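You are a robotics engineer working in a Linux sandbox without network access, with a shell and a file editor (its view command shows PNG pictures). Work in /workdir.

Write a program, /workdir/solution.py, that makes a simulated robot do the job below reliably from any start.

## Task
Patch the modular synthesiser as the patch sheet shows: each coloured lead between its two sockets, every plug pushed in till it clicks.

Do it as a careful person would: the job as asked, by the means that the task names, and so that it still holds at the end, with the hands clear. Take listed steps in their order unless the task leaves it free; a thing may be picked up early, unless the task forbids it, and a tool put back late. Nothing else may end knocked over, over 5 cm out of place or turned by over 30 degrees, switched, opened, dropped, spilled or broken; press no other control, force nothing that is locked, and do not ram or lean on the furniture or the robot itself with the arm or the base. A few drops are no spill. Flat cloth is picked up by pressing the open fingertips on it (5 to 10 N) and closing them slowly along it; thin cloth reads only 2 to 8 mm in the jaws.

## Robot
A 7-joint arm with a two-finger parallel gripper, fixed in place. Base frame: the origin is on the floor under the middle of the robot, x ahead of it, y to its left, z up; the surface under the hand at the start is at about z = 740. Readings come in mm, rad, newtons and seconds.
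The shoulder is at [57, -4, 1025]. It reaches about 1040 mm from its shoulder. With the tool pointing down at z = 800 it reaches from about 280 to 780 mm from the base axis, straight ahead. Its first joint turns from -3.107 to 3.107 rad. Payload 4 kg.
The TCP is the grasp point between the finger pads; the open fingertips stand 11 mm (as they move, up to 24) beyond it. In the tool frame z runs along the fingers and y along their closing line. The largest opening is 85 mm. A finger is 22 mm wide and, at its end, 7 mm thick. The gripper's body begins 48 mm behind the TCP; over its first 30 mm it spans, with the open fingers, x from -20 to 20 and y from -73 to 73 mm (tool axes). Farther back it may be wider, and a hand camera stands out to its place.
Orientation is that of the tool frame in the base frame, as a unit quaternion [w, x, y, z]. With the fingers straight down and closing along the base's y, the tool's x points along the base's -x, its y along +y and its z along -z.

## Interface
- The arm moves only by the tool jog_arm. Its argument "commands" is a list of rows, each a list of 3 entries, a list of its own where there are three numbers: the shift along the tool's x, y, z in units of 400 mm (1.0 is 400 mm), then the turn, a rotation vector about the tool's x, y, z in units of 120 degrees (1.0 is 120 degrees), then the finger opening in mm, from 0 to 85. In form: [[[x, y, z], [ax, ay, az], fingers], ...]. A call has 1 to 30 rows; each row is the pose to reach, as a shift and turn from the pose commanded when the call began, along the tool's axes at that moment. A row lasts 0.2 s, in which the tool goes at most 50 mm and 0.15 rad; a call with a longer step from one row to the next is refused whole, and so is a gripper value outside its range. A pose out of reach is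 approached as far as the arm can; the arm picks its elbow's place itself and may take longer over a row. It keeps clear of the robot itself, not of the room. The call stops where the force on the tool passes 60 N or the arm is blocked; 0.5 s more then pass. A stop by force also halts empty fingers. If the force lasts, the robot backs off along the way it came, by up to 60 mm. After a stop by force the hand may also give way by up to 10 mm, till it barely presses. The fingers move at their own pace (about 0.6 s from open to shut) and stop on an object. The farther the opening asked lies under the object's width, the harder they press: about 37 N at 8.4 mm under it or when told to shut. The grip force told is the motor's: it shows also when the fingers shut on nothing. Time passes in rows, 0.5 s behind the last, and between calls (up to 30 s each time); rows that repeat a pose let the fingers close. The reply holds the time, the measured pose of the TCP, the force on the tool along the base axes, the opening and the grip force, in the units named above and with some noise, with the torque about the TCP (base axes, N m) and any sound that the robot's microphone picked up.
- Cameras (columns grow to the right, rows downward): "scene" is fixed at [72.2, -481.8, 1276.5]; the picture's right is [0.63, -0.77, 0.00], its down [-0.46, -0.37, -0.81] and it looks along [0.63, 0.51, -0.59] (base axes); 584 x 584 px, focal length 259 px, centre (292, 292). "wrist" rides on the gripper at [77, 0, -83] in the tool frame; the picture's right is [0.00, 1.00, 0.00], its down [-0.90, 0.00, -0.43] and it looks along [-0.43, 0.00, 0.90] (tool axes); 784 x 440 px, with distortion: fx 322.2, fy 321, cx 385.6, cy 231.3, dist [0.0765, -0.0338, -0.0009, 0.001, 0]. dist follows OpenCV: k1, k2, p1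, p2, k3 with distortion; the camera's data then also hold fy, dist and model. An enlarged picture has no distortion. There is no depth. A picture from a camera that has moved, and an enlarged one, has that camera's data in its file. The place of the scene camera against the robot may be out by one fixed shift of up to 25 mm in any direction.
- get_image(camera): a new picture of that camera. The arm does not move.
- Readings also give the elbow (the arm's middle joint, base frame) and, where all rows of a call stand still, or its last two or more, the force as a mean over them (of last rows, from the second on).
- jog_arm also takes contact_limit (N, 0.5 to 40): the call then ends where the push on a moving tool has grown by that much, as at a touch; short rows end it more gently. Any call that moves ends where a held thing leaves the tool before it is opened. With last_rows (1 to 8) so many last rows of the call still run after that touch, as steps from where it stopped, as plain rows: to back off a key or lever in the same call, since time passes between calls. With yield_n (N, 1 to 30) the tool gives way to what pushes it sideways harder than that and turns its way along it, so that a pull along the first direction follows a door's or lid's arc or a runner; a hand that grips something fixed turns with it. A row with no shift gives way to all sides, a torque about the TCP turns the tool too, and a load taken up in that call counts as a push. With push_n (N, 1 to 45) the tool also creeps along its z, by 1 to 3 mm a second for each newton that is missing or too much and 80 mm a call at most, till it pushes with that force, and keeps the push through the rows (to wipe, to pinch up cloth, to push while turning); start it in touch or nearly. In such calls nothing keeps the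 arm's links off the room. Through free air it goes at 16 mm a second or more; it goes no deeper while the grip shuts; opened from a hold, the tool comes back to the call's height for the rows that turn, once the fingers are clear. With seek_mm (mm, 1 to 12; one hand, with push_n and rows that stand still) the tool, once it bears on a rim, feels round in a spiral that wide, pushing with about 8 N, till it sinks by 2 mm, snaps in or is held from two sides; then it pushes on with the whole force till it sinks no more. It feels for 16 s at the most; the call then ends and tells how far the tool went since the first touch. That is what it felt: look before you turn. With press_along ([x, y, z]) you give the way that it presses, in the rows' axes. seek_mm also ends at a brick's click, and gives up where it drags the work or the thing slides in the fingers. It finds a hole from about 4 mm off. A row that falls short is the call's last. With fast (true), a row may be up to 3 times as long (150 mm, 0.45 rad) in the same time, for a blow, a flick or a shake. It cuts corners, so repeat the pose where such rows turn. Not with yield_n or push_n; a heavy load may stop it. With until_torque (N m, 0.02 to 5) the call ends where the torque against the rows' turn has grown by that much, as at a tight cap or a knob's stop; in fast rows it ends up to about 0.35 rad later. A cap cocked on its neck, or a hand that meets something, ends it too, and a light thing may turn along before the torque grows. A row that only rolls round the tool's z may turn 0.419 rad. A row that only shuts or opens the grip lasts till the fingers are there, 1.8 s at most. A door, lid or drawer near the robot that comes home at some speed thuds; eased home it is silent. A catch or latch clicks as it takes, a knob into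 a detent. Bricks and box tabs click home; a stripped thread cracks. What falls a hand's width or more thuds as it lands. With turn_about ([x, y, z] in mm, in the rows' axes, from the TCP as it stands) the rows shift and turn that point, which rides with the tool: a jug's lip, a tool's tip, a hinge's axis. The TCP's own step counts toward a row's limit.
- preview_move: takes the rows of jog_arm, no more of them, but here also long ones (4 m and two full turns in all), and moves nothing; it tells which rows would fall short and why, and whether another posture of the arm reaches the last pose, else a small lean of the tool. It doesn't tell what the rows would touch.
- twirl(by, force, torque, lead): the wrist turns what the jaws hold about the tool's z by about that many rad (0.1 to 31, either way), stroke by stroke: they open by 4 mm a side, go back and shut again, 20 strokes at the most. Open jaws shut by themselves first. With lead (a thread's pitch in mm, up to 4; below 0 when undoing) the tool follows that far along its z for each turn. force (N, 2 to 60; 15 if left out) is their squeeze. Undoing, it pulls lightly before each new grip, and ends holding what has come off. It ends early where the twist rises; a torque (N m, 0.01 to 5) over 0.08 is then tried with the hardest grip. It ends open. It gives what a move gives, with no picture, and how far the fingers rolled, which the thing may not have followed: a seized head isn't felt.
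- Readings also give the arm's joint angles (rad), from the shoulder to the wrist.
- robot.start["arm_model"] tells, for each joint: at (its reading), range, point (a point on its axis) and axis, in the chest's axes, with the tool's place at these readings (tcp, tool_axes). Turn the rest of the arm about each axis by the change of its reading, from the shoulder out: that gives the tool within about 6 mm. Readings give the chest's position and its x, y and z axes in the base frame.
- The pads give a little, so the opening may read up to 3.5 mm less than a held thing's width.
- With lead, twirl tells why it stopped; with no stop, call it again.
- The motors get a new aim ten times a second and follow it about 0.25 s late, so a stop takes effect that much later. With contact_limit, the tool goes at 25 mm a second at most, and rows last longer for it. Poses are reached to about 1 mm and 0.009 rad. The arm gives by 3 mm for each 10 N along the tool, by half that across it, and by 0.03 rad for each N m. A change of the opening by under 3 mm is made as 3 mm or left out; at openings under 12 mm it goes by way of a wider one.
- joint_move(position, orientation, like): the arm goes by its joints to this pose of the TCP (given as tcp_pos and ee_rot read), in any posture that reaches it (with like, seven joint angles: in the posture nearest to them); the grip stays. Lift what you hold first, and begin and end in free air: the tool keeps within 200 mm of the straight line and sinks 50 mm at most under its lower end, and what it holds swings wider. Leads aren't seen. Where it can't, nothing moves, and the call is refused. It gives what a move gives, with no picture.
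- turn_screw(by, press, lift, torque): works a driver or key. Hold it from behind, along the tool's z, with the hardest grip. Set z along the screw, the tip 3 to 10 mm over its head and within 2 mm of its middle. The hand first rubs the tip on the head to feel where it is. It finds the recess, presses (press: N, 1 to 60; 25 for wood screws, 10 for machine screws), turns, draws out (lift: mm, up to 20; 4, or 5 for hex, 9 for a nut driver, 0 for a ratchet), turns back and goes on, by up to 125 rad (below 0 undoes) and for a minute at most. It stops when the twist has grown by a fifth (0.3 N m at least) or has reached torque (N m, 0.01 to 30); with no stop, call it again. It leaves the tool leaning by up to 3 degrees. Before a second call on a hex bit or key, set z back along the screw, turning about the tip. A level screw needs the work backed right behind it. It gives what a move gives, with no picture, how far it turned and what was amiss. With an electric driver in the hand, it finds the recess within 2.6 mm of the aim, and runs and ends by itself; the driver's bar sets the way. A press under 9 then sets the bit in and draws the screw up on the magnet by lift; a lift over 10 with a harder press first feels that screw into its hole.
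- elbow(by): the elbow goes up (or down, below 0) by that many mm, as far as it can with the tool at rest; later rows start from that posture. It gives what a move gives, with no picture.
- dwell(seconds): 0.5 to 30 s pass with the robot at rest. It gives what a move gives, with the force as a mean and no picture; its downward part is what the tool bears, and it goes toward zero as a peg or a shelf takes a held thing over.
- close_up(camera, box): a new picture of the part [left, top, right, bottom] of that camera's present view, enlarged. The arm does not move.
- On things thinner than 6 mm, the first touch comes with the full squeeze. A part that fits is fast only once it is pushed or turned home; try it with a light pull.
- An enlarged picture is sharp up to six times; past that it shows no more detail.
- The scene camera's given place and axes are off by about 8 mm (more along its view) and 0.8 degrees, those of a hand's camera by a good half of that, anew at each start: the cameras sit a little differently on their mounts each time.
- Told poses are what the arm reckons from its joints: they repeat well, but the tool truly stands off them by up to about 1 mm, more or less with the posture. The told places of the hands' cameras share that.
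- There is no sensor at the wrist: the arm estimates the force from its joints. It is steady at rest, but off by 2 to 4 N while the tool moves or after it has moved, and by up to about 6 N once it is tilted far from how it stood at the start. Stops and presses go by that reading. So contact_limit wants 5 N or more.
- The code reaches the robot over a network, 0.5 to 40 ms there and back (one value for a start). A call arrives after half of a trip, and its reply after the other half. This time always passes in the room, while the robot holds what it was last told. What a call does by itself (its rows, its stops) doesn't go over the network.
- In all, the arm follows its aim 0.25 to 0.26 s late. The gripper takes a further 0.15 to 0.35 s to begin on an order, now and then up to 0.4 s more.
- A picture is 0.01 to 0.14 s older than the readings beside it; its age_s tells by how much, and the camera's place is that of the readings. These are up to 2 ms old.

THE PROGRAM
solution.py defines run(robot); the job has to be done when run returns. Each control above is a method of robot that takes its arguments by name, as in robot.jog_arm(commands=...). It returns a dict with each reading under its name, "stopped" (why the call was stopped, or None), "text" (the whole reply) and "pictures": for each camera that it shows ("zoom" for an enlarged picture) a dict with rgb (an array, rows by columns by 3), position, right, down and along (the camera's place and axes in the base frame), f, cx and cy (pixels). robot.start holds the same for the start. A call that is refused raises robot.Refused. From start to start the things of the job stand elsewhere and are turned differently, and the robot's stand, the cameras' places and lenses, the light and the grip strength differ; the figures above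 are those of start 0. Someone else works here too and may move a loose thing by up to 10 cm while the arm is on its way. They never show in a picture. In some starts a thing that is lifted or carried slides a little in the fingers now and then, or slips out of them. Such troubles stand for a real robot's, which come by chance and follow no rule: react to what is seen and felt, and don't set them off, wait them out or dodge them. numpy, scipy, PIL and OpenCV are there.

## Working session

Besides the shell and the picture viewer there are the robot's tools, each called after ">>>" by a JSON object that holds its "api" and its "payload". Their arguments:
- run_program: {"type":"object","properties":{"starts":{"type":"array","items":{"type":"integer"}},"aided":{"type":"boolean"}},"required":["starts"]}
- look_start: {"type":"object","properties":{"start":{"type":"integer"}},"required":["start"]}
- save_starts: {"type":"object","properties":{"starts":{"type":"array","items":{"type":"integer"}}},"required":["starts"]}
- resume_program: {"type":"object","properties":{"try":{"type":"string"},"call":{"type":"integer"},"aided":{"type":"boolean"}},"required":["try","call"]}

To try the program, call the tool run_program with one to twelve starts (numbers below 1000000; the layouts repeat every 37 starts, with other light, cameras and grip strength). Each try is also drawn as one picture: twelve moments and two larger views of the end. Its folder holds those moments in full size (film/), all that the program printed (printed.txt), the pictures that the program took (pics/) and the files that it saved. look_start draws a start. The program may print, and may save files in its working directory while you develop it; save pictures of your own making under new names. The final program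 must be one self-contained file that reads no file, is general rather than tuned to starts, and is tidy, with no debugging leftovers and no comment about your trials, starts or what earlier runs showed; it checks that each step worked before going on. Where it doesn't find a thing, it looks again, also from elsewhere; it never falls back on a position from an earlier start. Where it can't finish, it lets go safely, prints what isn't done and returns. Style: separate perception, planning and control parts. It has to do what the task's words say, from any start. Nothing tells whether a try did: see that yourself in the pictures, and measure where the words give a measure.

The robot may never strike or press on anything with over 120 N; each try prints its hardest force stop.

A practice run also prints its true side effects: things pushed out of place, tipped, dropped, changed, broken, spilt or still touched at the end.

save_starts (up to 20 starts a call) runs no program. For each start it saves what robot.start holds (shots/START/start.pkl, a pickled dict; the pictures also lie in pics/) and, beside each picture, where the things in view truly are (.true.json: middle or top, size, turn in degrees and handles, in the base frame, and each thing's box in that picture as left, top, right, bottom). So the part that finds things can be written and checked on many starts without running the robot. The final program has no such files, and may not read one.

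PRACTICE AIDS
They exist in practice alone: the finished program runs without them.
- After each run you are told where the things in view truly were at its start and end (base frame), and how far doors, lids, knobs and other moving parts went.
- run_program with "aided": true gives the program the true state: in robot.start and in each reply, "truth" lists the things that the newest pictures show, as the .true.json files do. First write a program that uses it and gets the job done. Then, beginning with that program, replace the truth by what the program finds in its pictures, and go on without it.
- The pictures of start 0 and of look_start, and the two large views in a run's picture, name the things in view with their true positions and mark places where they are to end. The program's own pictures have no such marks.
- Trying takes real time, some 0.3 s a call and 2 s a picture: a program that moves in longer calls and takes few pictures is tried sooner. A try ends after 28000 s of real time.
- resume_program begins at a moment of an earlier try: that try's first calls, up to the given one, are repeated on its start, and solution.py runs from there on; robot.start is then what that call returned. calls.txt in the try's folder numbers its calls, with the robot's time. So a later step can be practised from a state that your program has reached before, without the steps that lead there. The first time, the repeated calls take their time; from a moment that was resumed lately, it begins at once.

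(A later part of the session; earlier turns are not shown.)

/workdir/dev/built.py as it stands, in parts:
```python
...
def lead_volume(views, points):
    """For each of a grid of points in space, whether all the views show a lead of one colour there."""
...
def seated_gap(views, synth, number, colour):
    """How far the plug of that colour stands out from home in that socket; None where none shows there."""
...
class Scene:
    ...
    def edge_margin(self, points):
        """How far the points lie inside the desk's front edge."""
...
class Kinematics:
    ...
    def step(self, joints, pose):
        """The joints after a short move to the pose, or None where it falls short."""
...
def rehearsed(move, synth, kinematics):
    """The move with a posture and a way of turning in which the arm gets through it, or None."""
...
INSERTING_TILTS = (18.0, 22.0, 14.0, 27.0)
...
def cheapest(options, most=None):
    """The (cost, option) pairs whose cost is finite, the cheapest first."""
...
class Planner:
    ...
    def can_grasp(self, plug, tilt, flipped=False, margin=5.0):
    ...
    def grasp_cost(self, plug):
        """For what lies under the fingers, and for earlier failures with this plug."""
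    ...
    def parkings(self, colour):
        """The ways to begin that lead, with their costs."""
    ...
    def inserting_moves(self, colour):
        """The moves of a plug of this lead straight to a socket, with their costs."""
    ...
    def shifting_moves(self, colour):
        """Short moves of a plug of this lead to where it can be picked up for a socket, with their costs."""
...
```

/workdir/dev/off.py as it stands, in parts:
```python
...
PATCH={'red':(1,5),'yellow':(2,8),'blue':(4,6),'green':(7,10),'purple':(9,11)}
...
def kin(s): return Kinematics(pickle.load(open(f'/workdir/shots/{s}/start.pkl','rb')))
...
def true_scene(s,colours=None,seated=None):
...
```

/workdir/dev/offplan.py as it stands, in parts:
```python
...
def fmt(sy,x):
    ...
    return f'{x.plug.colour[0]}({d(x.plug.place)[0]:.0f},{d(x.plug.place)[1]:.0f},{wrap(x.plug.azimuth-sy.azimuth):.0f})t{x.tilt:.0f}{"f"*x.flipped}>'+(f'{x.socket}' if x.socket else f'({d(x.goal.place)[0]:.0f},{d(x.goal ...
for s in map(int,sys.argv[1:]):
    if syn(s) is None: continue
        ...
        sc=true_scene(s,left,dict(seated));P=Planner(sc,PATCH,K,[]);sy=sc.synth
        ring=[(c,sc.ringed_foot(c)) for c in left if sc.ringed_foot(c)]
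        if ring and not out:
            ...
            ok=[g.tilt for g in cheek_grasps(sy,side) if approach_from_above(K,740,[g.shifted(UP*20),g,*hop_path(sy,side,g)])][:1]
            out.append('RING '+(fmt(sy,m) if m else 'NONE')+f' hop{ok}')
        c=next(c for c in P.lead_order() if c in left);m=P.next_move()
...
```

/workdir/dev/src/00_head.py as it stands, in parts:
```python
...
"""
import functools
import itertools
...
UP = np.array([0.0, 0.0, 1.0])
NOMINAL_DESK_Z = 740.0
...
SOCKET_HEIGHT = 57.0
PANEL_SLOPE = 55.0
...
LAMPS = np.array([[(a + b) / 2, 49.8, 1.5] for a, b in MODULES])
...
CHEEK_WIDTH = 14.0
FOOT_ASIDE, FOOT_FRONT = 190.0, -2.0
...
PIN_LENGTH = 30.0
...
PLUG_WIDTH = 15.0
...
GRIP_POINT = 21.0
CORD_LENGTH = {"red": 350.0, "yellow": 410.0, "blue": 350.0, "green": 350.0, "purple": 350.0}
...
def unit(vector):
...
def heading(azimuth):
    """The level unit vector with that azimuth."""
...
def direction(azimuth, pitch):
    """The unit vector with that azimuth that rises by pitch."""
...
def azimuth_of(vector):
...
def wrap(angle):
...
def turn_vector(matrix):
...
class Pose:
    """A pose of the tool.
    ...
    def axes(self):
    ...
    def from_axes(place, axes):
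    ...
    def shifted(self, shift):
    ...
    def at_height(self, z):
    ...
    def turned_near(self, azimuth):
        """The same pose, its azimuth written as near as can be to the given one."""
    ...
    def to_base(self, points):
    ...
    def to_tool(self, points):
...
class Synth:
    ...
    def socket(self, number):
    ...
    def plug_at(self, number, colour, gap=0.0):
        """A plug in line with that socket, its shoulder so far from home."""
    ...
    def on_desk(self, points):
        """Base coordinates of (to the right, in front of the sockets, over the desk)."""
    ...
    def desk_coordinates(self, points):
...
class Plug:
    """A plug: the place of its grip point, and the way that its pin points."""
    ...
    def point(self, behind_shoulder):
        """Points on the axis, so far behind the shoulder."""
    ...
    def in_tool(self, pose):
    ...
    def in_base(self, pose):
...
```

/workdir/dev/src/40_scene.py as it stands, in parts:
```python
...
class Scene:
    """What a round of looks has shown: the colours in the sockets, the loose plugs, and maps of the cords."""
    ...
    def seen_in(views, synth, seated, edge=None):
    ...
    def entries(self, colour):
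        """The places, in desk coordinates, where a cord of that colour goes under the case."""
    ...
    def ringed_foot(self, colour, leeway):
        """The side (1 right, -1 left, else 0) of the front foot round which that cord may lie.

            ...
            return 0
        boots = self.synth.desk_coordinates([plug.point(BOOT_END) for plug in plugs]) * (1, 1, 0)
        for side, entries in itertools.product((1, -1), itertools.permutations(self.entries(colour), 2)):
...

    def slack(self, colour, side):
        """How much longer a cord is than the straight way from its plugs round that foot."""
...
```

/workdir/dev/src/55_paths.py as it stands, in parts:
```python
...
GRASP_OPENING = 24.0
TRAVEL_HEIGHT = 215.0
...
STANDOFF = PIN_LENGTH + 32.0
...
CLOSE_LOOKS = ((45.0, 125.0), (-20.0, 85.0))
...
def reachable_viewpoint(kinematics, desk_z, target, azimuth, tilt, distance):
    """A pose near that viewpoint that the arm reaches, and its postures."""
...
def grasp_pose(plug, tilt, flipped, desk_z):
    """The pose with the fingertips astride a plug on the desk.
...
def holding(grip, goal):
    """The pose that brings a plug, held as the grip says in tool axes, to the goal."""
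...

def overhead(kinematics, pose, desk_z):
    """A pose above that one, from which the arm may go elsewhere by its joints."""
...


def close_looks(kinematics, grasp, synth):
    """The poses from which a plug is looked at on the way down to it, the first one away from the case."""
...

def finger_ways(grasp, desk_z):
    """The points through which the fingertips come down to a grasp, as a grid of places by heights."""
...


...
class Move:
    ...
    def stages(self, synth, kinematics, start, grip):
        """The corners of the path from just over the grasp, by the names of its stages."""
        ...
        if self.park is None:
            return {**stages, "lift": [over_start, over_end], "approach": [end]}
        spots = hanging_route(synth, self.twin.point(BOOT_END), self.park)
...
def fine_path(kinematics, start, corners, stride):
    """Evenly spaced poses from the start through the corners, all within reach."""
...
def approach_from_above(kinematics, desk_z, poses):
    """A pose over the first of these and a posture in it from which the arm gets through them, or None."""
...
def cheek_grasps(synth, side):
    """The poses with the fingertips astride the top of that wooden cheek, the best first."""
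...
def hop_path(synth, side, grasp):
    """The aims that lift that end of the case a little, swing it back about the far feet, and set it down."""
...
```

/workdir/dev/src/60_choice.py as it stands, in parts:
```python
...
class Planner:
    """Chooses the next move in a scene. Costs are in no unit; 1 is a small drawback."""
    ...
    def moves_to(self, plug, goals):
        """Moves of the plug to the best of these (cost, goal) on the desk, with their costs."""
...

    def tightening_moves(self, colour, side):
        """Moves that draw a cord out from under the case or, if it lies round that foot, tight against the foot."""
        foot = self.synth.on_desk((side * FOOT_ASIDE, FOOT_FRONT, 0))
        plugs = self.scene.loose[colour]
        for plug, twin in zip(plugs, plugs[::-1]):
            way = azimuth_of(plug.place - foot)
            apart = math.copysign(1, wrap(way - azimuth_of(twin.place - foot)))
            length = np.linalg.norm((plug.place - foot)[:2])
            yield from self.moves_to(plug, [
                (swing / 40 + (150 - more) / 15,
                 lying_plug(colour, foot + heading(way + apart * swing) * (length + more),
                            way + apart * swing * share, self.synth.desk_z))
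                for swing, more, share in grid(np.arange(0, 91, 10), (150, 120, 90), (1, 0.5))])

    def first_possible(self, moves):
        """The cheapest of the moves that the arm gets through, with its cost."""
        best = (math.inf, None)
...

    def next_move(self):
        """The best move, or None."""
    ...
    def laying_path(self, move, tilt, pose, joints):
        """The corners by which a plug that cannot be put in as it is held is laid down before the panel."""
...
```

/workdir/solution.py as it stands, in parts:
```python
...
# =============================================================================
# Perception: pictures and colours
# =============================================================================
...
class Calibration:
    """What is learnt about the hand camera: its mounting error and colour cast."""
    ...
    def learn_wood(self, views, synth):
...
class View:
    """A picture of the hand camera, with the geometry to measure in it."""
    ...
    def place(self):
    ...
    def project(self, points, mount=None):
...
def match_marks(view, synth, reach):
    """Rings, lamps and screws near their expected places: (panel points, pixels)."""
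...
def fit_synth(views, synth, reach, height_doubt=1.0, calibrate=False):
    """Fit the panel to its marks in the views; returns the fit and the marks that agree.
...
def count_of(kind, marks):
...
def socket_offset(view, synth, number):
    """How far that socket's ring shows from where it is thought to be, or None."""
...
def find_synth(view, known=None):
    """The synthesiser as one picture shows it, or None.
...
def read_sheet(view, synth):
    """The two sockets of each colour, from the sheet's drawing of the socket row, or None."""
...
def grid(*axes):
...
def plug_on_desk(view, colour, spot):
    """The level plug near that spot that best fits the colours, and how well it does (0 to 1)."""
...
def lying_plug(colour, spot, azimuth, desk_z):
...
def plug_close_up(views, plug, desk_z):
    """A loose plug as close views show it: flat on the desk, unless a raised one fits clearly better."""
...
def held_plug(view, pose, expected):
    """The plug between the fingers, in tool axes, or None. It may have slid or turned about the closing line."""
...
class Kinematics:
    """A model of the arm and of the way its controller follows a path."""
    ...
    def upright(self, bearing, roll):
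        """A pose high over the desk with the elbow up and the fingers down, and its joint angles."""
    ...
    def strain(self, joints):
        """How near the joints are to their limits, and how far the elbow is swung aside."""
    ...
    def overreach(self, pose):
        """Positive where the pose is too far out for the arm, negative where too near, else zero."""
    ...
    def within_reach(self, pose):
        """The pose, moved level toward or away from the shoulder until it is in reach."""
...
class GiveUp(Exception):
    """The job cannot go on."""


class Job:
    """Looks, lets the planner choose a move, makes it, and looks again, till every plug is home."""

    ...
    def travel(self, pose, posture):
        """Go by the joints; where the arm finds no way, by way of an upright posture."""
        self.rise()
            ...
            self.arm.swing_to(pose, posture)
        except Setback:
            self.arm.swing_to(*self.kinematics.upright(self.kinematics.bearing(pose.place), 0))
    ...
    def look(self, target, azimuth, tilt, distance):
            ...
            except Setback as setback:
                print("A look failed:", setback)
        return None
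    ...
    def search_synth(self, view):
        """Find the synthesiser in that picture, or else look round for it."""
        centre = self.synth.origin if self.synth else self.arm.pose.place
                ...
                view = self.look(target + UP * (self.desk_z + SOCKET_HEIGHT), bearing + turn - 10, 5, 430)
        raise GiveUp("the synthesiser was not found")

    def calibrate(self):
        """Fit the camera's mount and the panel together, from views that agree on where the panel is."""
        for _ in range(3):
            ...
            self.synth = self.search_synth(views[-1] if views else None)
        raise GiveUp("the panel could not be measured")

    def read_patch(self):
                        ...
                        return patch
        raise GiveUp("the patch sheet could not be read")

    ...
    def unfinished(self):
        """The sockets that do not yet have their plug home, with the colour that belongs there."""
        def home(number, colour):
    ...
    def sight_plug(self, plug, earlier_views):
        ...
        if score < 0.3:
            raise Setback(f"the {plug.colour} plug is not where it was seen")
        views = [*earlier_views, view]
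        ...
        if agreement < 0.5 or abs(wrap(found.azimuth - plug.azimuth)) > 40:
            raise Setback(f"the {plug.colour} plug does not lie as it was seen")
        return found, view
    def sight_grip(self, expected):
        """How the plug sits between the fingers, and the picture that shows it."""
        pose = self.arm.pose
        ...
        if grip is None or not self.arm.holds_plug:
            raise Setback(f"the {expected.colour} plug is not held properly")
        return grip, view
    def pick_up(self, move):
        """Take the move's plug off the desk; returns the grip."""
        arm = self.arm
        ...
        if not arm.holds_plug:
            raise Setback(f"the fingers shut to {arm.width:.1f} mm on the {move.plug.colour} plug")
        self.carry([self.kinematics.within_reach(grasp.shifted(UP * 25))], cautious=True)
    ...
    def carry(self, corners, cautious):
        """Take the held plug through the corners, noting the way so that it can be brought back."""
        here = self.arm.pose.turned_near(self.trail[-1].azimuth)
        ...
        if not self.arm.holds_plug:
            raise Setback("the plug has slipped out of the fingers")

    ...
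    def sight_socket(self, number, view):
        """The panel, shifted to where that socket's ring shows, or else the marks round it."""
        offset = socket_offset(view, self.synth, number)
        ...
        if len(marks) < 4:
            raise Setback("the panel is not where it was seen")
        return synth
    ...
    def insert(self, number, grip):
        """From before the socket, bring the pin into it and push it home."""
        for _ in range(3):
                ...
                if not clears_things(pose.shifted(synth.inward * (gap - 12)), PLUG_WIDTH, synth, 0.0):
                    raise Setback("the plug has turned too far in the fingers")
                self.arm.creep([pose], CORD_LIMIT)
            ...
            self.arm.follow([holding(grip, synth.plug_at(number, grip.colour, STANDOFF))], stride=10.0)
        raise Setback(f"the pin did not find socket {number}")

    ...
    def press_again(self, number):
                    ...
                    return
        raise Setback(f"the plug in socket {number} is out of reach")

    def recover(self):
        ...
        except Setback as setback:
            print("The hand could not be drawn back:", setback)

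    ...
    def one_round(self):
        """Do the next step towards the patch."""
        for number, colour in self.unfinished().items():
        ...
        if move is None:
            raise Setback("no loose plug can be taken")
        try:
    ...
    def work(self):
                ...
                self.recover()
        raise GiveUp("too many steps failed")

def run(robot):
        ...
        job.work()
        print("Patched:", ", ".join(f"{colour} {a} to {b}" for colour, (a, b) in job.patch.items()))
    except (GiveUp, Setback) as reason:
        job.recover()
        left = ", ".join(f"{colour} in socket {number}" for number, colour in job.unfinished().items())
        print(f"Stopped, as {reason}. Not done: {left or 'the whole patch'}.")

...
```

```bash
cd /workdir/dev; python - <<'E'
def sub(f,a,b):
    s=open(f).read();assert s.count(a)==1,(f,a,s.count(a));open(f,'w').write(s.replace(a,b))
s=open('src/40_scene.py').read()
i=s.index('        boots = self.synth.desk');j=s.index('    def slack')
s=s[:i]+'''        places = self.synth.desk_coordinates([plug.place for plug in plugs]) * (1, 1, 0)
        for side, pair in itertools.product((1, -1), itertools.combinations(self.entries(colour), 2)):
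            foot = np.array([side * FOOT_ASIDE, FOOT_FRONT, 0])
            strands = list(zip(places, min(pair, pair[::-1], key=lambda ends: sum(map(math.dist, places, ends)))))
            length = sum(math.dist(place, entry) + math.dist(entry, foot) for place, entry in strands)
            asides = [np.cross(unit(entry - place), foot - place)[2] for place, entry in strands]
            if length < CORD_LENGTH[colour] + 25 + leeway and min(asides) < leeway and max(asides) > -leeway:
                return side
        return 0

'''+s[j:]
open('src/40_scene.py','w').write(s)

s=open('src/60_choice.py').read()
i=s.index('    def tightening_moves');j=s.index('    def first_possible')
s=s[:i]+'''    def tightening_moves(self, colour, side):
        """Moves that draw a cord out from under the case or, if it lies round that foot, tight against the foot."""
        foot = self.synth.on_desk((side * FOOT_ASIDE, FOOT_FRONT, 0))
        plugs = self.scene.loose[colour]
        wanted = self.scene.slack(colour, side) + 25
        for plug, twin in zip(plugs, plugs[::-1]):
            way = azimuth_of(plug.place - foot)
            apart = math.copysign(1, wrap(way - azimuth_of(twin.place - foot)))
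            length = np.linalg.norm((plug.place - foot)[:2])
            yield from self.moves_to(plug, [
                (swing / 40 + 8 * (1 - share),
                 lying_plug(colour, foot + heading(way + apart * swing) * (length + wanted * share),
                            way + apart * swing * turn, self.synth.desk_z))
                for swing, share, turn in grid(np.arange(0, 91, 10), (1, 0.75, 0.5), (1, 0.5))])

'''+s[j:]
open('src/60_choice.py','w').write(s)

sub('src/55_paths.py','''def overhead(''','''def inserting_pose(kinematics, synth, grip, number, gap):
    """The pose that holds a plug so far from home before its socket, aslant where the arm needs it; or None."""
    tip = synth.socket(number) - synth.inward * (gap - PIN_LENGTH)
    for slant in (-1.5, 3, -6, 7):
        axis = direction(synth.azimuth, PANEL_SLOPE - 90 + slant)
        pose = holding(grip, Plug(grip.colour, tip - axis * (PIN_LENGTH + GRIP_POINT), axis))
        if (not kinematics.overreach(pose) and not kinematics.overreach(pose.shifted(synth.inward * (gap + 6)))
                and clears_things(pose.shifted(synth.inward * (gap - 12)), PLUG_WIDTH, synth, 0.0)):
            return pose
    return None


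def overhead(''')
sub('src/55_paths.py','''def finger_ways(''','''def ways_in(kinematics, grasp, synth):
    """The poses in which the fingers may come down, on a plug or before or behind it, to slide along it then."""
    poses = [grasp.shifted(heading(grasp.azimuth) * shift) for shift in (12, -12, 24, -24, 36)]
    return [grasp] + [pose for pose in poses
                      if clears_things(pose, GRASP_OPENING, synth) and not kinematics.overreach(pose)]


def finger_ways(''')
E
cat > src/70_arm.py <<'E'


# =============================================================================
# Control: the arm
# =============================================================================

MOST_ROWS = 30
WIDE_OPEN = 85.0


class Setback(Exception):
    """A step did not work, and the job is taken up again from a new look."""


class Contact(Setback):
    """A move was stopped on its way."""


class Arm:
    """The robot's controls, in terms of poses."""

    def __init__(self, robot):
        self.robot = robot
        self.reading = robot.start
        self.opening = min(robot.start["width"], WIDE_OPEN)
        self.clicks = 0
        self.calibration = Calibration()
        self.kinematics = Kinematics(robot.start)

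    @property
    def pose(self):
        w, x, y, z = self.reading["ee_rot"]
        return Pose.from_axes(self.reading["tcp_pos"], Rotation.from_quat([x, y, z, w]).as_matrix())

    @property
    def joints(self):
        return np.array(self.reading["joint angles"])

    @property
    def width(self):
        return self.reading["width"]

    @property
    def holds_something(self):
        return self.opening == 0 and self.width > 2

    @property
    def holds_plug(self):
        return self.opening == 0 and PLUG_WIDTH - 3.0 < self.width < PLUG_WIDTH + 2.5

    def call(self, control, **arguments):
        try:
            reply = getattr(self.robot, control)(**arguments)
        except self.robot.Refused as refusal:
            raise Setback(f"{control} was refused: {refusal}") from refusal
        self.clicks += any(line.startswith("heard") and ("snap" in line or "click" in line)
                           for line in reply["text"].splitlines())
        return reply

    def jog(self, poses, **options):
        """One call through the poses; returns why it stopped, or None."""
        here = self.pose
        rows = [[(here.to_tool(pose.place) / 400).tolist(),
                 (turn_vector(here.axes.T @ pose.axes) / math.radians(120)).tolist(), self.opening]
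                for pose in poses]
        self.reading = self.call("jog_arm", commands=rows, **options)
        return self.reading["stopped"]

    def follow(self, corners, stride=35.0, smoothing=2, **options):
        """Go through the corners, and raise a Setback where the last is not reached."""
        poses = fine_path(self.kinematics, self.pose.turned_near(corners[0].azimuth), corners, stride)
        for part in np.array_split(np.arange(len(poses)), math.ceil(len(poses) / (MOST_ROWS - smoothing))):
            rows = smoothed(self.pose.turned_near(poses[part[0]].azimuth), [poses[i] for i in part], smoothing)
            self._arrive(rows, **options)

    def _arrive(self, rows, **options):
        """Run the rows, and make up for a small miss, such as a load that has gone leaves behind."""
        for _ in range(3):
            stopped = self.jog(rows + rows[-1:], **options)
            if stopped:
                raise Contact(stopped.split(";")[0])
            here = self.pose.turned_near(rows[-1].azimuth)
            miss = row_count(here, rows[-1], 16)
            if miss < 0.3:
                return
            if miss > 2 or np.linalg.norm(self.reading["ft_force"]) > 14:
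                break
            rows = resampled([here, rows[-1]], 16)
        raise Setback("the arm fell short of a pose")

    def creep(self, corners, limit):
        """Go slowly through the corners, stopping at a push of that size."""
        self.follow(corners, stride=25.0, smoothing=1, contact_limit=limit)

    def lower_to(self, pose, limit):
        """Go slowly down to the pose, or till something is touched; returns how far over it the tool ends."""
        near = [pose.shifted(UP * 8)] if self.pose.place[2] > pose.place[2] + 12 else []
        rows = resampled([self.pose.turned_near(pose.azimuth), *near], 25.0) if near else []
        rows += resampled([(rows or [self.pose.turned_near(pose.azimuth)])[-1], pose], 2.5)
        self.jog(rows + rows[-1:], contact_limit=limit)
        return self.pose.place[2] - pose.place[2]

    def swing_to(self, pose, joints):
        """Go by the joints to the pose, in that posture."""
        x, y, z, w = Rotation.from_matrix(pose.axes).as_quat()
        self.reading = self.call("joint_move", position=pose.place.tolist(), orientation=[w, x, y, z],
                                 like=joints.tolist())
        if self.reading["stopped"]:
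            raise Contact(self.reading["stopped"])

    def set_opening(self, opening):
        if opening != self.opening:
            self.opening = opening
            self.jog([self.pose] * 2)

    def press(self, way, force, **options):
        """Push the tool that way with that force."""
        self.jog([self.pose] * 10, push_n=force, press_along=(way @ self.pose.axes).tolist(), **options)

    def view(self):
        return View(self.call("get_image", camera="wrist")["pictures"]["wrist"], self.calibration)

    def close_view(self, point, zoom):
        """An enlarged picture about that point."""
        start = View(self.robot.start["pictures"]["wrist"], self.calibration)
        at_start = Pose.from_axes(self.kinematics.tool_place, self.kinematics.tool_axes)
        pixel = start.project(at_start.to_base(self.pose.to_tool(point)))
        half = start.size / (2 * zoom)
        middle = np.clip(pixel, half, start.size - half)
        box = [int(round(value)) for value in (*(middle - half), *(middle + half))]
        return View(self.call("close_up", camera="wrist", box=box)["pictures"]["zoom"], self.calibration)
E
cat > src/80_job.py <<'E'


# =============================================================================
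# Control: looking
# =============================================================================

# Looks, as (target in desk coordinates, azimuth against the synthesiser's, tilt, distance).
DESK_LOOKS = (((0, 60, 20), 0, 6, 400), ((-370, 50, 0), 20, 0, 400), ((370, 50, 0), -25, 0, 400))
PANEL_LOOKS = (((-60, 0, 57), -45, 22, 340), ((60, 0, 57), 30, 22, 340))
SHEET_LOOKS = (((0, -260, 200), -5, 40, 480), ((0, -260, 200), -20, 35, 420), ((0, -260, 160), 15, 45, 540))
SEARCH_LOOKS = (((-150, 120, 0), -30, 0, 330), ((150, 120, 0), -60, 0, 330),
                ((-480, -20, 0), 0, 15, 430), ((480, -20, 0), -40, 15, 430))

# Looks at a seated plug, as (azimuth against the synthesiser's, tilt, distance).
SOCKET_LOOKS = ((-55, 0, 280), (35, -8, 280))


class GiveUp(Exception):
    """The job cannot go on."""


class Lookout:
    """Takes the hand camera about, and keeps what it has shown."""

    def __init__(self, arm):
        self.arm = arm
        self.kinematics = arm.kinematics
        self.synth = None
        self.scene = None
        self.views = []
        self.patch = {}

    @property
    def desk_z(self):
        return self.synth.desk_z if self.synth else NOMINAL_DESK_Z

    # ---- going about with empty fingers

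    def rise(self):
        pose = self.arm.pose
        if pose.place[2] < self.desk_z + TRAVEL_HEIGHT - 5:
            clear = self.kinematics.within_reach(pose.at_height(max(pose.place[2], self.desk_z + 120)))
            self.arm.follow([clear, overhead(self.kinematics, pose, self.desk_z)])

    def travel(self, pose, posture):
        """Go by the joints; where the arm finds no way, by way of an upright posture."""
        self.rise()
        try:
            self.arm.swing_to(pose, posture)
        except Setback:
            self.arm.swing_to(*self.kinematics.upright(self.kinematics.bearing(pose.place), 0))
            self.arm.swing_to(pose, posture)

    def face(self, target, azimuth, tilt, distance):
        """Point the camera at the target; returns whether the arm got there."""
        pose, postures = reachable_viewpoint(self.kinematics, self.desk_z, target, azimuth, tilt, distance)
        for posture in sorted(postures, key=lambda joints: (100 * self.kinematics.strain(joints)
                                                            + np.abs(joints - self.arm.joints).sum())):
            try:
                self.travel(pose, posture)
                self.arm.set_opening(WIDE_OPEN)
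                return True
            except Setback as setback:
                print("A look failed:", setback)
        return False

    def looks(self, table):
        for target, azimuth, tilt, distance in table:
            if self.face(self.synth.on_desk(target), self.synth.azimuth + azimuth, tilt, distance):
                yield self.arm.view()

    # ---- the synthesiser and its sheet

    def search_synth(self, view):
        """Find the synthesiser in that picture, or else look round for it."""
        bearing = self.kinematics.bearing(self.synth.origin if self.synth else self.arm.pose.place)

        def views():
            if view:
                yield view
            for turn, reach in [*grid((0, -30, 30), (560, 430)), *grid((-60, 60), (520,))]:
                target = self.kinematics.shoulder * (1, 1, 0) + heading(bearing + turn) * reach
                if self.face(target + UP * (self.desk_z + SOCKET_HEIGHT), bearing + turn - 10, 5, 430):
                    yield self.arm.view()

        for seen in views():
            synth = find_synth(seen, self.synth)
            if synth:
                self.synth = synth
                return
        raise GiveUp("the synthesiser was not found")

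    def calibrate(self):
        """Fit the camera's mount and the panel together, from views that agree on where the panel is."""
        for _ in range(3):
            views = list(self.looks(PANEL_LOOKS + DESK_LOOKS[::-1]))
            self.arm.calibration.mount = np.zeros(6)
            synth = self.synth
            for reach in (9, 3.5, 3.5):
                synth, _ = fit_synth(views, synth, reach, height_doubt=10, calibrate=True)
            close = views[:len(PANEL_LOOKS)] + views[-1:]
            if all(count_of(LAMPS, match_marks(view, synth, 2.5)[0]) >= 3 for view in close):
                self.synth = synth
                self.arm.calibration.learn_wood(views, synth)
                return
            self.search_synth(views[-1] if views else None)
        raise GiveUp("the panel could not be measured")

    def read_patch(self):
        for target, azimuth, tilt, distance in SHEET_LOOKS:
            target = self.synth.on_desk(target)
            if self.face(target, self.synth.azimuth + azimuth, tilt, distance):
                for zoom in (1.7, 1.2):
                    self.patch = read_sheet(self.arm.close_view(target, zoom), self.synth) or {}
                    if self.patch:
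                        return
        raise GiveUp("the patch sheet could not be read")

    # ---- the leads

    def look_at_panel(self):
        self.views = list(self.looks(DESK_LOOKS[:1]))
        self.search_synth(self.views[0] if self.views else None)

    def socket_gap(self, number, colour):
        """How far that plug stands out from home, by close looks; None where it is not in the socket."""
        target = self.synth.plug_at(number, colour).place
        views = [self.arm.close_view(target, 2.5) for azimuth, tilt, distance in SOCKET_LOOKS
                 if self.face(target, self.synth.azimuth + azimuth, tilt, distance)]
        return seated_gap(views or self.views, self.synth, number, colour)

    def look_at_leads(self, seated, thorough):
        """Look at the desk: at less where a begun lead's other plug is in sight, at more where plugs are not."""
        colours = list(seated.values())
        edge = self.scene.edge if self.scene else None
        if edge and self.views and not thorough:
            self.scene = Scene.seen_in(self.views, self.synth, seated, edge)
            if any(np.linalg.norm(plug.place - self.synth.origin) < 330
                   for colour in colours for plug in self.scene.loose[colour]):
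                return
        self.views += self.looks(DESK_LOOKS[1:])
        self.scene = Scene.seen_in(self.views, self.synth, seated, edge)
        for look in SEARCH_LOOKS:
            if any(colours.count(colour) + len(self.scene.loose[colour]) < 2 for colour in self.patch):
                self.views += self.looks([look])
                self.scene = Scene.seen_in(self.views, self.synth, seated, self.scene.edge)

    # ---- things near the fingers

    def sight_plug(self, plug, earlier_views):
        """The plug as a close look, and those before it, show it; and the picture."""
        view = self.arm.close_view(plug.place, 2.0)
        found, score = plug_on_desk(view, plug.colour, plug.place)
        if score < 0.3:
            raise Setback(f"the {plug.colour} plug is not where it was seen")
        found, agreement = plug_close_up([*earlier_views, view], found, self.desk_z)
        if agreement < 0.4 or abs(wrap(found.azimuth - plug.azimuth)) > 40:
            raise Setback(f"the {plug.colour} plug does not lie as it was seen")
        return found, view

    def sight_grip(self, expected):
        """How the plug sits between the fingers, and the picture that shows it."""
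        pose = self.arm.pose
        view = self.arm.close_view(pose.to_base(expected.point(-12)), 2.5)
        grip = held_plug(view, pose, expected)
        if grip is None or not self.arm.holds_plug:
            raise Setback(f"the {expected.colour} plug is not held properly")
        return grip, view

    def sight_socket(self, number, view):
        """The panel, shifted to where that socket's ring shows, or else the marks round it."""
        offset = socket_offset(view, self.synth, number)
        if offset is not None:
            return replace(self.synth, origin=self.synth.origin + offset)
        synth, marks = fit_synth([self.arm.view()], self.synth, 3.9, height_doubt=0.5)
        if len(marks) < 4:
            raise Setback("the panel is not where it was seen")
        return synth


# =============================================================================
# Control: handling
# =============================================================================

SEEKING_FORCE, PUSH_FORCES, RESTING_FORCE = 30.0, (30.0, 45.0), 5.0
TOUCH_LIMIT, CORD_LIMIT = 7.0, 14.0

# The pull at which each stage of a move is stopped; those without one go smoothly instead.
STAGE_LIMITS = {"shift": 9.0, "draw": 9.0, "lift": CORD_LIMIT, "approach": CORD_LIMIT}


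class Hand:
    """Picks plugs up, carries them, and pushes them home."""

    def __init__(self, arm, lookout):
        self.arm = arm
        self.lookout = lookout
        self.kinematics = arm.kinematics
        self.trail = []
        self.entered = {}
        self.clicked = set()

    @property
    def synth(self):
        return self.lookout.synth

    # ---- taking and leaving

    def pick_up(self, move):
        """Take the move's plug off the desk; returns the grip."""
        arm, desk_z = self.arm, self.synth.desk_z
        self.lookout.travel(overhead(self.kinematics, move.grasp(desk_z), desk_z), move.posture)
        arm.set_opening(GRASP_OPENING + 12)
        views = []
        for i in range(len(CLOSE_LOOKS)):
            arm.follow([close_looks(self.kinematics, move.grasp(desk_z), self.synth)[i]], stride=25.0)
            plug, view = self.lookout.sight_plug(move.plug, views)
            views.append(view)
            move = replace(move, plug=plug)
        arm.set_opening(GRASP_OPENING)
        self.come_down(move.grasp(desk_z), views)
        grip = move.plug.in_tool(arm.pose)
        self.trail = [arm.pose]
        arm.set_opening(0.0)
        if not arm.holds_plug:
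            raise Setback(f"the fingers shut to {arm.width:.1f} mm on the {move.plug.colour} plug")
        return grip

    def come_down(self, grasp, views):
        """Bring the open fingers to a grasp, down where the fewest cords are in the way and then along the plug."""
        def hindrance(pose):
            cords = lead_volume(views, finger_ways(pose, self.synth.desk_z)).any(axis=1).sum()
            return cords + np.linalg.norm(pose.place - grasp.place) / 8

        for pose in sorted(ways_in(self.kinematics, grasp, self.synth), key=hindrance)[:3]:
            self.arm.follow([self.kinematics.within_reach(pose.shifted(UP * 30))], stride=25.0)
            if self.arm.lower_to(pose, TOUCH_LIMIT) < 2.0:
                if pose is not grasp:
                    self.arm.creep([grasp], CORD_LIMIT)
                return
            self.arm.follow([self.arm.pose.shifted(UP * 20)])
        raise Setback("the fingers did not get down beside the plug")

    def let_go(self):
        """Open the fingers a little and draw them off what they held."""
        self.arm.set_opening(GRASP_OPENING)
        self.trail = []
        pose = self.arm.pose
        self.arm.follow([pose.shifted(unit(UP - pose.axes[:, 2]) * 35)], stride=15.0)

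    # ---- carrying

    def carry(self, corners, limit):
        """Take the held plug through the corners, noting the way so that it can be brought back."""
        here = self.arm.pose.turned_near(self.trail[-1].azimuth)
        turns = 360 * round((here.azimuth - self.trail[-1].azimuth) / 360)
        path = fine_path(self.kinematics, here, [replace(c, azimuth=c.azimuth + turns) for c in corners], 25.0)
        try:
            if limit:
                self.arm.creep(path, limit)
            else:
                self.arm.follow(path, stride=25.0, smoothing=6)
        finally:
            reached = self.arm.pose
            nearest = np.argmin([row_count(reached.turned_near(pose.azimuth), pose, 25.0) for pose in path])
            self.trail += path[:nearest + 1]
        if not self.arm.holds_plug:
            raise Setback("the plug has slipped out of the fingers")

    def bring_back(self):
        """Take the held plug back along its way till it is low over the desk, and set it down there."""
        way = []
        for pose in self.trail[-2::-1] or self.trail:
            way.append(pose)
            lowered = pose.at_height(self.trail[0].place[2] + 1.5)
            if pose.place[2] < self.synth.desk_z + 60 and clears_things(lowered, GRASP_OPENING, self.synth):
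                break
        self.arm.follow(way, stride=25.0)
        self.arm.lower_to(lowered, TOUCH_LIMIT)

    def lay_down(self, move, planner, grip):
        """Lay the held plug before the panel."""
        tilt = np.clip(math.degrees(math.atan2(grip.axis[2], -grip.axis[0])), -10, 30)
        corners = planner.laying_path(move, tilt, self.arm.pose, self.arm.joints)
        if corners is None:
            return self.bring_back()
        self.arm.creep([*corners[:-1], corners[-1].shifted(UP * 30)], CORD_LIMIT)
        self.arm.lower_to(corners[-1], TOUCH_LIMIT)

    # ---- inserting

    def gap(self, number, grip):
        """How far the held plug stands out from home."""
        return (self.synth.socket(number) - grip.in_base(self.arm.pose).point(0)) @ self.synth.inward

    def push_home(self, number, grip):
        """With the pin in its socket, push straight on till the plug clicks."""
        clicks = self.arm.clicks
        for force in PUSH_FORCES:
            self.arm.press(self.synth.inward, force)
            if self.arm.clicks > clicks:
                self.clicked.add(number)
                break
        self.arm.press(self.synth.inward, RESTING_FORCE)

    def insert(self, number, grip):
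        """From before the socket, bring the pin into it and push it home."""
        arm, inward = self.arm, self.synth.inward
        for _ in range(3):
            for gap in (PIN_LENGTH + 23, PIN_LENGTH + 3):
                grip, view = self.lookout.sight_grip(grip)
                pose = inserting_pose(self.kinematics, self.lookout.sight_socket(number, view), grip, number, gap)
                if pose is None:
                    raise Setback("the plug has turned too far in the fingers")
                arm.creep([pose], CORD_LIMIT)
            clicks = arm.clicks
            arm.press(inward, SEEKING_FORCE, seek_mm=4)
            travelled = (arm.pose.place - pose.place) @ inward
            if arm.clicks > clicks or travelled > 12:
                self.entered[number] = grip.colour
                if arm.clicks > clicks:
                    return self.clicked.add(number)
                arm.jog([pose.shifted(inward * (travelled - 1))] * 2)
                return self.push_home(number, grip)
            arm.follow([pose.shifted(-inward * (STANDOFF - PIN_LENGTH))], stride=10.0)
        raise Setback(f"the pin did not find socket {number}")

    # ---- whole steps

    def make(self, move, planner):
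        """Make a move; where it fails, put the plug down before the Setback goes on."""
        grip, stage = self.pick_up(move), None
        try:
            self.carry([self.kinematics.within_reach(self.arm.pose.shifted(UP * 25))], CORD_LIMIT)
            grip, _ = self.lookout.sight_grip(grip)
            start = self.arm.pose.turned_near(self.trail[-1].azimuth)
            for stage, corners in move.stages(self.synth, self.kinematics, start, grip).items():
                if stage == "lower":
                    self.arm.lower_to(corners[-1].shifted(UP), TOUCH_LIMIT)
                else:
                    self.carry(corners, STAGE_LIMITS.get(stage))
            if move.socket:
                self.insert(move.socket, grip)
        except Setback as setback:
            print("Setback:", setback)
            if self.arm.holds_something and move.socket not in self.entered:
                if stage in ("cross", "lay", "approach"):
                    self.lay_down(move, planner, grip)
                else:
                    self.bring_back()
            raise
        self.let_go()

    def press_again(self, number, gap):
        """Take hold of a plug that is in its socket but not home, and push it on."""
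        colour = self.entered[number]
        level = lying_plug(colour, np.zeros(3), 0, 0)
        for tilt in (22.0, 27.0, 18.0, 14.0):
            grip = level.in_tool(grasp_pose(level, tilt, False, 0).shifted(np.array([-3.0, 0, -3.0])))
            pose = holding(grip, self.synth.plug_at(number, colour, max(gap, 0.0)))
            way = approach_from_above(self.kinematics, self.synth.desk_z,
                                      [pose.shifted(UP * 45), pose, pose.shifted(self.synth.inward * (gap + 6))])
            if way:
                self.lookout.travel(*way)
                self.arm.set_opening(GRASP_OPENING)
                self.arm.follow([pose.shifted(UP * 45)], stride=25.0)
                self.arm.lower_to(pose, TOUCH_LIMIT)
                self.arm.set_opening(0.0)
                if not self.arm.holds_plug:
                    raise Setback(f"the fingers did not get hold of the plug in socket {number}")
                self.push_home(number, grip)
                return self.let_go()
        raise Setback(f"the plug in socket {number} is out of reach")

    def hop(self, side):
        """Lift that end of the case a little and set it down farther back, so that its foot steps over a cord."""
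        arm = self.arm
        for grasp in cheek_grasps(self.synth, side):
            way = approach_from_above(self.kinematics, self.synth.desk_z,
                                      [grasp.shifted(UP * 20), grasp, *hop_path(self.synth, side, grasp)])
            if way:
                self.lookout.travel(*way)
                arm.set_opening(GRASP_OPENING)
                arm.follow([grasp.shifted(UP * 10)])
                arm.jog(resampled([arm.pose.turned_near(grasp.azimuth), grasp.shifted(-UP * 8)], 2), contact_limit=6)
                arm.set_opening(0.0)
                if abs(arm.width - CHEEK_WIDTH) > 3:
                    raise Setback("the fingers did not get hold of the case")
                arm.jog(hop_path(self.synth, side, arm.pose))
                return self.let_go()
        raise Setback("the end of the case is out of reach")

    def get_clear(self):
        try:
            if self.arm.opening == 0:
                self.let_go()
            self.lookout.rise()
        except Setback as setback:
            print("The hand could not be drawn back:", setback)


# =============================================================================
# Control: the job
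# =============================================================================

MOST_ROUNDS, MOST_IDLE_ROUNDS = 50, 16
MOST_TIGHTENINGS, MOST_HOPS, MOST_PRESSES = 2, 2, 3
HOME_GAP = 6.0


class Job:
    """Looks, lets the planner choose a move, makes it, and looks again, till every plug is home."""

    def __init__(self, robot):
        self.arm = Arm(robot)
        self.lookout = Lookout(self.arm)
        self.hand = Hand(self.arm, self.lookout)
        self.start_view = View(robot.start["pictures"]["wrist"], self.arm.calibration)
        self.gaps = {}
        self.failures = []
        self.snagged = set()
        self.presses = collections.Counter()
        self.tightenings = collections.Counter()
        self.hops = 0

    def is_home(self, number):
        tried = number in self.hand.clicked or self.presses[number]
        return tried and self.gaps.get(number, math.inf) < HOME_GAP

    def unfinished(self):
        """The sockets that do not yet have their plug home, with the colour that belongs there."""
        return {number: colour for colour, sockets in self.lookout.patch.items() for number in sockets
                if not self.is_home(number)}

    def check_sockets(self):
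        """Measure how far each plug that was put in stands out; where there is doubt, look closely."""
        self.lookout.look_at_panel()
        for number, colour in list(self.hand.entered.items()):
            gap = seated_gap(self.lookout.views, self.lookout.synth, number, colour)
            if gap is None or gap > HOME_GAP or number not in self.hand.clicked:
                gap = self.lookout.socket_gap(number, colour)
            if gap is None:
                del self.hand.entered[number]
                self.hand.clicked.discard(number)
            self.gaps[number] = math.inf if gap is None else gap

    def unhook(self, planner, colour, side):
        """The next step in freeing a cord that may lie round a foot of the case."""
        if self.tightenings[colour] < MOST_TIGHTENINGS and self.lookout.scene.slack(colour, side) > 35:
            self.tightenings[colour] += 1
            _, move = planner.first_possible(planner.tightening_moves(colour, side))
            if move:
                return self.hand.make(move, planner)
        self.hops += 1
        self.tightenings[colour] = MOST_TIGHTENINGS - 1
        self.snagged.discard(colour)
        self.hand.hop(side)

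    def one_step(self, thorough):
        """Do the next step towards the patch."""
        for number in self.hand.entered:
            if not self.is_home(number) and self.presses[number] < MOST_PRESSES:
                self.presses[number] += 1
                return self.hand.press_again(number, self.gaps[number])
        self.lookout.look_at_leads(dict(self.hand.entered), thorough)
        scene = self.lookout.scene
        planner = Planner(scene, self.lookout.patch, self.arm.kinematics, self.failures)
        if self.hops < MOST_HOPS and len(self.hand.entered) % 2 == 0:
            for colour in sorted(planner.waiting):
                side = scene.ringed_foot(colour, 25.0 if colour in self.snagged else 6.0)
                if side:
                    return self.unhook(planner, colour, side)
        move = planner.next_move()
        if move is None:
            raise Setback("no loose plug can be taken")
        try:
            self.hand.make(move, planner)
        except Setback as setback:
            self.failures.append(move.plug)
            if isinstance(setback, Contact):
                self.snagged.add(move.plug.colour)
            raise

    def work(self):
        self.lookout.search_synth(self.start_view)
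        self.lookout.calibrate()
        self.lookout.read_patch()
        fewest, idle_rounds, thorough = math.inf, 0, True
        for _ in range(MOST_ROUNDS):
            self.check_sockets()
            left = len(self.unfinished())
            if not left:
                return
            idle_rounds = 0 if left < fewest else idle_rounds + 1
            fewest = min(fewest, left)
            if idle_rounds > MOST_IDLE_ROUNDS:
                break
            try:
                self.one_step(thorough)
                thorough = False
            except Setback as setback:
                print("Setback:", setback)
                self.hand.get_clear()
                thorough = True
        raise GiveUp("too many steps failed")


def run(robot):
    job = Job(robot)
    try:
        job.work()
        print("Patched:", ", ".join(f"{colour} {a} to {b}" for colour, (a, b) in job.lookout.patch.items()))
    except (GiveUp, Setback) as reason:
        job.hand.get_clear()
        left = ", ".join(f"{colour} in socket {number}" for number, colour in job.unfinished().items())
        print(f"Stopped, as {reason}. Not done: {left or 'the whole patch'}.")
E
sed -i 's/^import functools/import collections\nimport functools/' src/00_head.py
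cat > dbg.py <<'E'


# ---- development wrapper
import time as _time, pickle as _pickle, traceback as _tb
_lines=[]
_print=print
def print(*a):
    s=' '.join(str(x) for x in a);_lines.append(f'[{len(_R.log)-1}|{_R.t:.0f}] '+s)
class _Rec:
    def __init__(s,robot): s._r=robot;s.start=robot.start;s.Refused=robot.Refused;s.log=[('start',{},s._strip(robot.start))];s.t=0;s.truth={}
    def _strip(s,r):
        r=dict(r);r['pictures']={c:{k:v for k,v in p.items() if k!='rgb'} for c,p in r.get('pictures',{}).items()};return r
    def __getattr__(s,name):
        f=getattr(s._r,name)
        def g(**kw):
            r=f(**kw);s.log.append((name,kw,s._strip(r)));s.t=r.get('t',s.t)
            x=[l for l in r.get('text','').splitlines() if l.startswith(('heard','stopped','the tool went'))]
            if x: print('   ~',name,' | '.join(x)[:170])
            return r
        return g
def _sy(): return _J.lookout.synth
def _fmt(x):
    d=_sy().desk_coordinates
    if isinstance(x,Move):
        return f'{x.plug.colour}@{d(x.plug.place).round()} az{wrap(x.plug.azimuth-_sy().azimuth):.0f} tilt{x.tilt} f{int(x.flipped)} -> {x.socket or d(x.goal.place).round()} park{None if x.park is None else d(x.park)[:2].round()} turn{x.turn:.0f}'+(f' draw{x.draw:.0f}' if x.draw else '')
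    if isinstance(x,Plug): return f'{x.place.round(1)} th{math.degrees(math.atan2(x.axis[2],-x.axis[0])):.1f}'
    if isinstance(x,float): return f'{x:.1f}'
    if isinstance(x,Planner): return ''
    return str(x)
def _trace(cls,name,before=False):
    f=getattr(cls,name)
    def g(j,*a,**k):
        if before: print(name,*[_fmt(x) for x in a])
        r=f(j,*a,**k)
        d=_sy().desk_coordinates
        if name=='look_at_leads':
            _states.append((len(_R.log)-1,j.synth.origin,j.synth.azimuth,j.arm.calibration.mount.copy(),j.arm.calibration.wood,j.scene.edge))
            _scenes.append((len(_R.log)-1,{**j.scene.__dict__,'synth':(j.synth.origin,j.synth.azimuth),'loose':{c:[(p.place,p.axis) for p in ps] for c,ps in j.scene.loose.items()},'maps':{c:cv2.imencode('.png',(m*255).astype(np.uint8))[1] for c,m in j.scene.maps.items()}},[(p.colour,p.place,p.axis) for p in _J.failures]))
            print('survey',len(j.scene.seated),' '.join(f'{c[0]}({d(p.place)[0]:.0f},{d(p.place)[1]:.0f},{wrap(p.azimuth-j.synth.azimuth):.0f})' for c,ps in j.scene.loose.items() for p in ps))
            if len(_states)>=_MAXROUNDS: raise GiveUp('round limit of the test')
        elif name=='check_sockets': print('  gaps',{n:round(float(g_),1) for n,g_ in j.gaps.items()})
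        elif name=='sight_plug': print('  plug',d(r[0].place).round(1),f'az{wrap(r[0].azimuth-j.synth.azimuth):.1f} p{r[0].pitch:.1f}')
        elif name=='sight_socket': print('  socket',((r.origin-j.synth.origin)@j.synth.panel_axes).round(1))
        elif name=='lower_to':
            if r>2: print('  lowered short by',_fmt(r))
        elif name=='socket_gap': print('  socket_gap',*a,_fmt(r))
        elif not before: print(' ',name,_fmt(r[0] if isinstance(r,tuple) else r))
        return r
    setattr(cls,name,g)
_states=[];_scenes=[];_MAXROUNDS=99
for _n in ('look_at_leads','sight_plug','sight_grip','sight_socket','socket_gap'): _trace(Lookout,_n)
_trace(Job,'check_sockets');_trace(Arm,'lower_to');_trace(Job,'unhook',True)
for _n in ('make','press_again','push_home','hop','bring_back','lay_down'): _trace(Hand,_n,True)
_init=Job.__init__
def _init2(s,robot):
    global _J
    _J=s;_init(s,robot)
Job.__init__=_init2
_run=run
def run(robot):
    global _R
    _R=_Rec(robot);t0=_time.time();np.set_printoptions(suppress=True)
    try: _run(_R)
    except Exception: print(_tb.format_exc())
    finally:
        _pickle.dump(_R.log,open('log.pkl','wb'));_pickle.dump(_states,open('states.pkl','wb'));_pickle.dump(_scenes,open('scenes.pkl','wb'))
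        open('trace.txt','w').write('\n'.join(_lines)+'\n')
        _print(_lines[-1][-300:],'| setbacks',sum('Setback:' in l for l in _lines),'| real',round(_time.time()-t0))
E
./mk.sh; python -m pyflakes ../solution.py 2>&1 | head
```

```text
2304 ../solution.py
python3.13: No module named pyflakes
```

```bash
cd /workdir/dev; python - <<'E'
def sub(f,a,b):
    s=open(f).read();assert s.count(a)==1,(f,a,s.count(a));open(f,'w').write(s.replace(a,b))
f='src/80_job.py'
sub(f,'''        here = self.arm.pose.turned_near(self.trail[-1].azimuth)
        turns = 360 * round((here.azimuth - self.trail[-1].azimuth) / 360)
        path = fine_path(self.kinematics, here, [replace(c, azimuth=c.azimuth + turns) for c in corners], 25.0)
''','''        path = fine_path(self.kinematics, self.arm.pose.turned_near(self.trail[-1].azimuth), corners, 25.0)
''')
sub(f,'''self.carry([self.kinematics.within_reach(self.arm.pose.shifted(UP * 25))], CORD_LIMIT)
            grip, _ = self.lookout.sight_grip(grip)
''','''self.carry([self.kinematics.within_reach(self.trail[0].shifted(UP * 25))], CORD_LIMIT)
            grip, _ = self.lookout.sight_grip(grip)
            if move.socket and not inserting_pose(self.kinematics, self.synth, grip, move.socket, STANDOFF):
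                raise Setback("the plug sits too far turned in the fingers")
''')
sub('offplan.py',"ring=[(c,sc.ringed_foot(c)) for c in left if sc.ringed_foot(c)]","ring=[(c,sc.ringed_foot(c,6)) for c in left if sc.ringed_foot(c,6)]")
sub('offplan.py',"+f' hop{ok}')","+f' slack{sc.slack(*ring[0]):.0f} hop{[int(o) for o in ok]}')")
E
cat > why.py <<'E'
from off import *
import offplan
s=int(sys.argv[1]);c=sys.argv[2];left=set(sys.argv[2:]);K=kin(s)
seated={n:k for k in PATCH if k not in left for n in PATCH[k]}
sc=true_scene(s,left,seated);P=Planner(sc,PATCH,K,[]);sy=sc.synth
print('edge w',sc.edge_margin(sy.on_desk((0,0,0))),[ (p.socket,p.side,round(k,1)) for k,p in P.parkings(c)])
for p in sc.loose[c]: print(sy.desk_coordinates(p.place),round(wrap(p.azimuth-sy.azimuth)),'r',round(np.linalg.norm((p.place-K.shoulder)[:2])),'psi',round(wrap(p.azimuth-K.bearing(p.place))),[t for t in INSERTING_TILTS if P.can_grasp(p,t)],round(P.grasp_cost(p),1))
for k,m in cheapest(P.inserting_moves(c),8): print(round(k,1),offplan.fmt(sy,m),bool(rehearsed(m,sy,K)))
for k,m in cheapest(P.shifting_moves(c),4): print(round(k,1),offplan.fmt(sy,m),bool(rehearsed(m,sy,K)))
E
sed -i 's/^for s in map(int,sys.argv\[1:\]):/for s in map(int,sys.argv[1:] if __name__=="__main__" else []):/' offplan.py
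for a in "13 red purple yellow" "0 yellow red purple" "2 yellow red purple" "19 green yellow red purple" "30 blue green yellow red purple" "14 yellow"; do echo "== $a"; python why.py $a; done
```

```text
== 13 red purple yellow
edge w 211.20765401314412 [(1, 1, 1.5), (1, -1, 4.0), (5, 1, 8.5), (5, -1, 0.0)]
[271.82  59.45   7.  ] -165 r 432 psi -129 [] 0.0
[316.47  47.31   7.  ] -165 r 469 psi -126 [18.0, 22.0, 14.0, 27.0] 0.0
4.0 r(316,47,-165)t18>5Ld130/0 False
4.3 r(316,47,-165)t22>5Ld130/0 False
4.5 r(316,47,-165)t18>5Ld65/0 False
4.6 r(316,47,-165)t14>5Ld130/0 False
4.8 r(316,47,-165)t22>5Ld65/0 False
5.1 r(316,47,-165)t14>5Ld65/0 False
8.1 r(316,47,-165)t18>1Rd130/0 True
8.4 r(316,47,-165)t22>1Rd130/0 True
4.8 r(272,59,-165)t0>(321,52)/0 True
4.8 r(316,47,-165)t0>(366,39)/0 True
4.8 r(316,47,-165)t0>(355,16)/0 True
4.8 r(316,47,-165)t0>(334,1)/0 True
== 0 yellow red purple
edge w 207.70791209108927 [(2, 1, 0.0), (2, -1, 4.0), (8, 1, 4.0), (8, -1, 0.0)]
[-459.34    4.62    7.  ] 160 r 711 psi 126 [] 0.0
[-416.15   19.56    7.  ] 160 r 675 psi 129 [] 0.0
5.5 y(-416,20,160)t0>(-377,51)/0 True
5.8 y(-459,5,160)t0>(-441,51)/0 True
5.8 y(-459,5,160)t0>(-420,36)/0 True
5.8 y(-416,20,160)t0>(-377,51)/0 True
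== 2 yellow red purple
edge w 460.392166369699 [(2, 1, 0.0), (2, -1, 4.0), (8, 1, 4.0), (8, -1, 0.0)]
[-438.05  170.61    7.  ] 178 r 703 psi 124 [] 0.0
[-380.95  130.88    7.  ] 166 r 683 psi 117 [] 0.0
5.7 y(-381,131,166)t0>(-302,192)/0 True
5.7 y(-381,131,166)t0>(-282,145)/0 True
5.8 y(-381,131,166)t0>(-342,162)/0 True
5.8 y(-381,131,166)t0>(-331,138)/0 True
== 19 green yellow red purple
edge w 230.0075026198653 [(7, 1, 0.0), (7, -1, 4.0), (10, 1, 4.0), (10, -1, 0.0)]
[-197.15   99.      7.  ] -175 r 514 psi 158 [] 0.0
[-151.09   94.57    7.  ] -175 r 499 psi 163 [] 0.0
5.0 g(-197,99,-175)t0>(-247,98)/0 True
5.0 g(-197,99,-175)t0>(-241,123)/0 True
5.0 g(-197,99,-175)t0>(-154,125)/0 True
5.5 g(-197,99,-175)t0f>(-247,98)/0 True
== 30 blue green yellow red purple
edge w 266.3133030141545 [(4, 1, 0.0), (4, -1, 4.0), (6, 1, 4.0), (6, -1, 0.0)]
[185.25 192.24   7.  ] -67 r 276 psi -46 [] 0.0
[167.59 149.66   7.  ] -67 r 312 psi -52 [] 0.0
4.8 b(168,150,-67)t0>(159,100)/0 True
4.8 b(168,150,-67)t0>(135,111)/0 True
4.8 b(168,150,-67)t0>(206,118)/0 True
4.8 b(168,150,-67)t0>(185,103)/0 True
== 14 yellow
edge w 420.70409114612823 [(2, 1, 0.0), (2, -1, 4.0), (8, 1, 4.0), (8, -1, 0.0)]
[-472.25   24.35    7.  ] 164 r 755 psi 111 [] 0.0
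[-428.1    36.51    7.  ] 164 r 713 psi 112 [] 0.0
5.7 y(-472,24,164)t26f>(-377,54)/0 False
5.7 y(-428,37,164)t0>(-332,66)/0 False
5.8 y(-428,37,164)t0>(-380,51)/0 False
5.8 y(-428,37,164)t0>(-379,25)/0 False
```

```bash
cd /workdir/dev; cat >> why.py <<'E'
def explain(move):
    grasp=move.grasp(sy.desk_z);grip=move.plug.in_tool(grasp);entry=overhead(K,grasp,sy.desk_z)
    sh=wrap(move.goal.azimuth-move.plug.azimuth);ps=K.postures(entry);print('postures',len(ps))
    for turn in [sh]+([sh-math.copysign(360,sh)] if move.socket else []):
        for j in ps:
            t=replace(move,turn=turn);st=t.stages(sy,K,grasp,grip)
            path=fine_path(K,entry,[*close_looks(K,grasp,sy),grasp,*itertools.chain(*st.values())],40)
            for i,p in enumerate(path):
                n=K.step(j,p);ok=clears_things(p,PLUG_WIDTH,sy,1.0)
                if n is None or not ok: print(' turn',round(turn),i,len(path),'clear',ok,sy.desk_coordinates(p.place).round(),round(p.azimuth-sy.azimuth),round(p.tilt),round(p.lean),j);break
                j=n
            else: print(' turn',round(turn),'ok')
for k,m in (cheapest(P.inserting_moves(c),1) or cheapest(P.shifting_moves(c),2)): explain(m)
E
python why.py 14 yellow | tail -6; python why.py 13 red purple yellow | tail -5
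```

```text
5.7 y(-428,37,164)t0>(-332,66)/0 False
5.8 y(-428,37,164)t0>(-380,51)/0 False
5.8 y(-428,37,164)t0>(-379,25)/0 False
postures 0
postures 1
 turn 0 0 12 clear True [-429.   44.  200.] -196 -9 -23 [ 1.75  0.68  0.03  1.33 -0.01  0.58 -1.24]
4.8 r(316,47,-165)t0>(355,16)/0 True
4.8 r(316,47,-165)t0>(334,1)/0 True
postures 1
 turn 165 35 65 clear True [266. -38. 495.] 0 17 -9 [-1.36  0.75 -1.84  1.14  1.07  1.8   3.  ]
 turn -195 53 69 clear True [-216.   25.  513.] -360 14 9 [ 1.23  0.53  1.94  1.11 -0.8   1.94 -3.  ]
```

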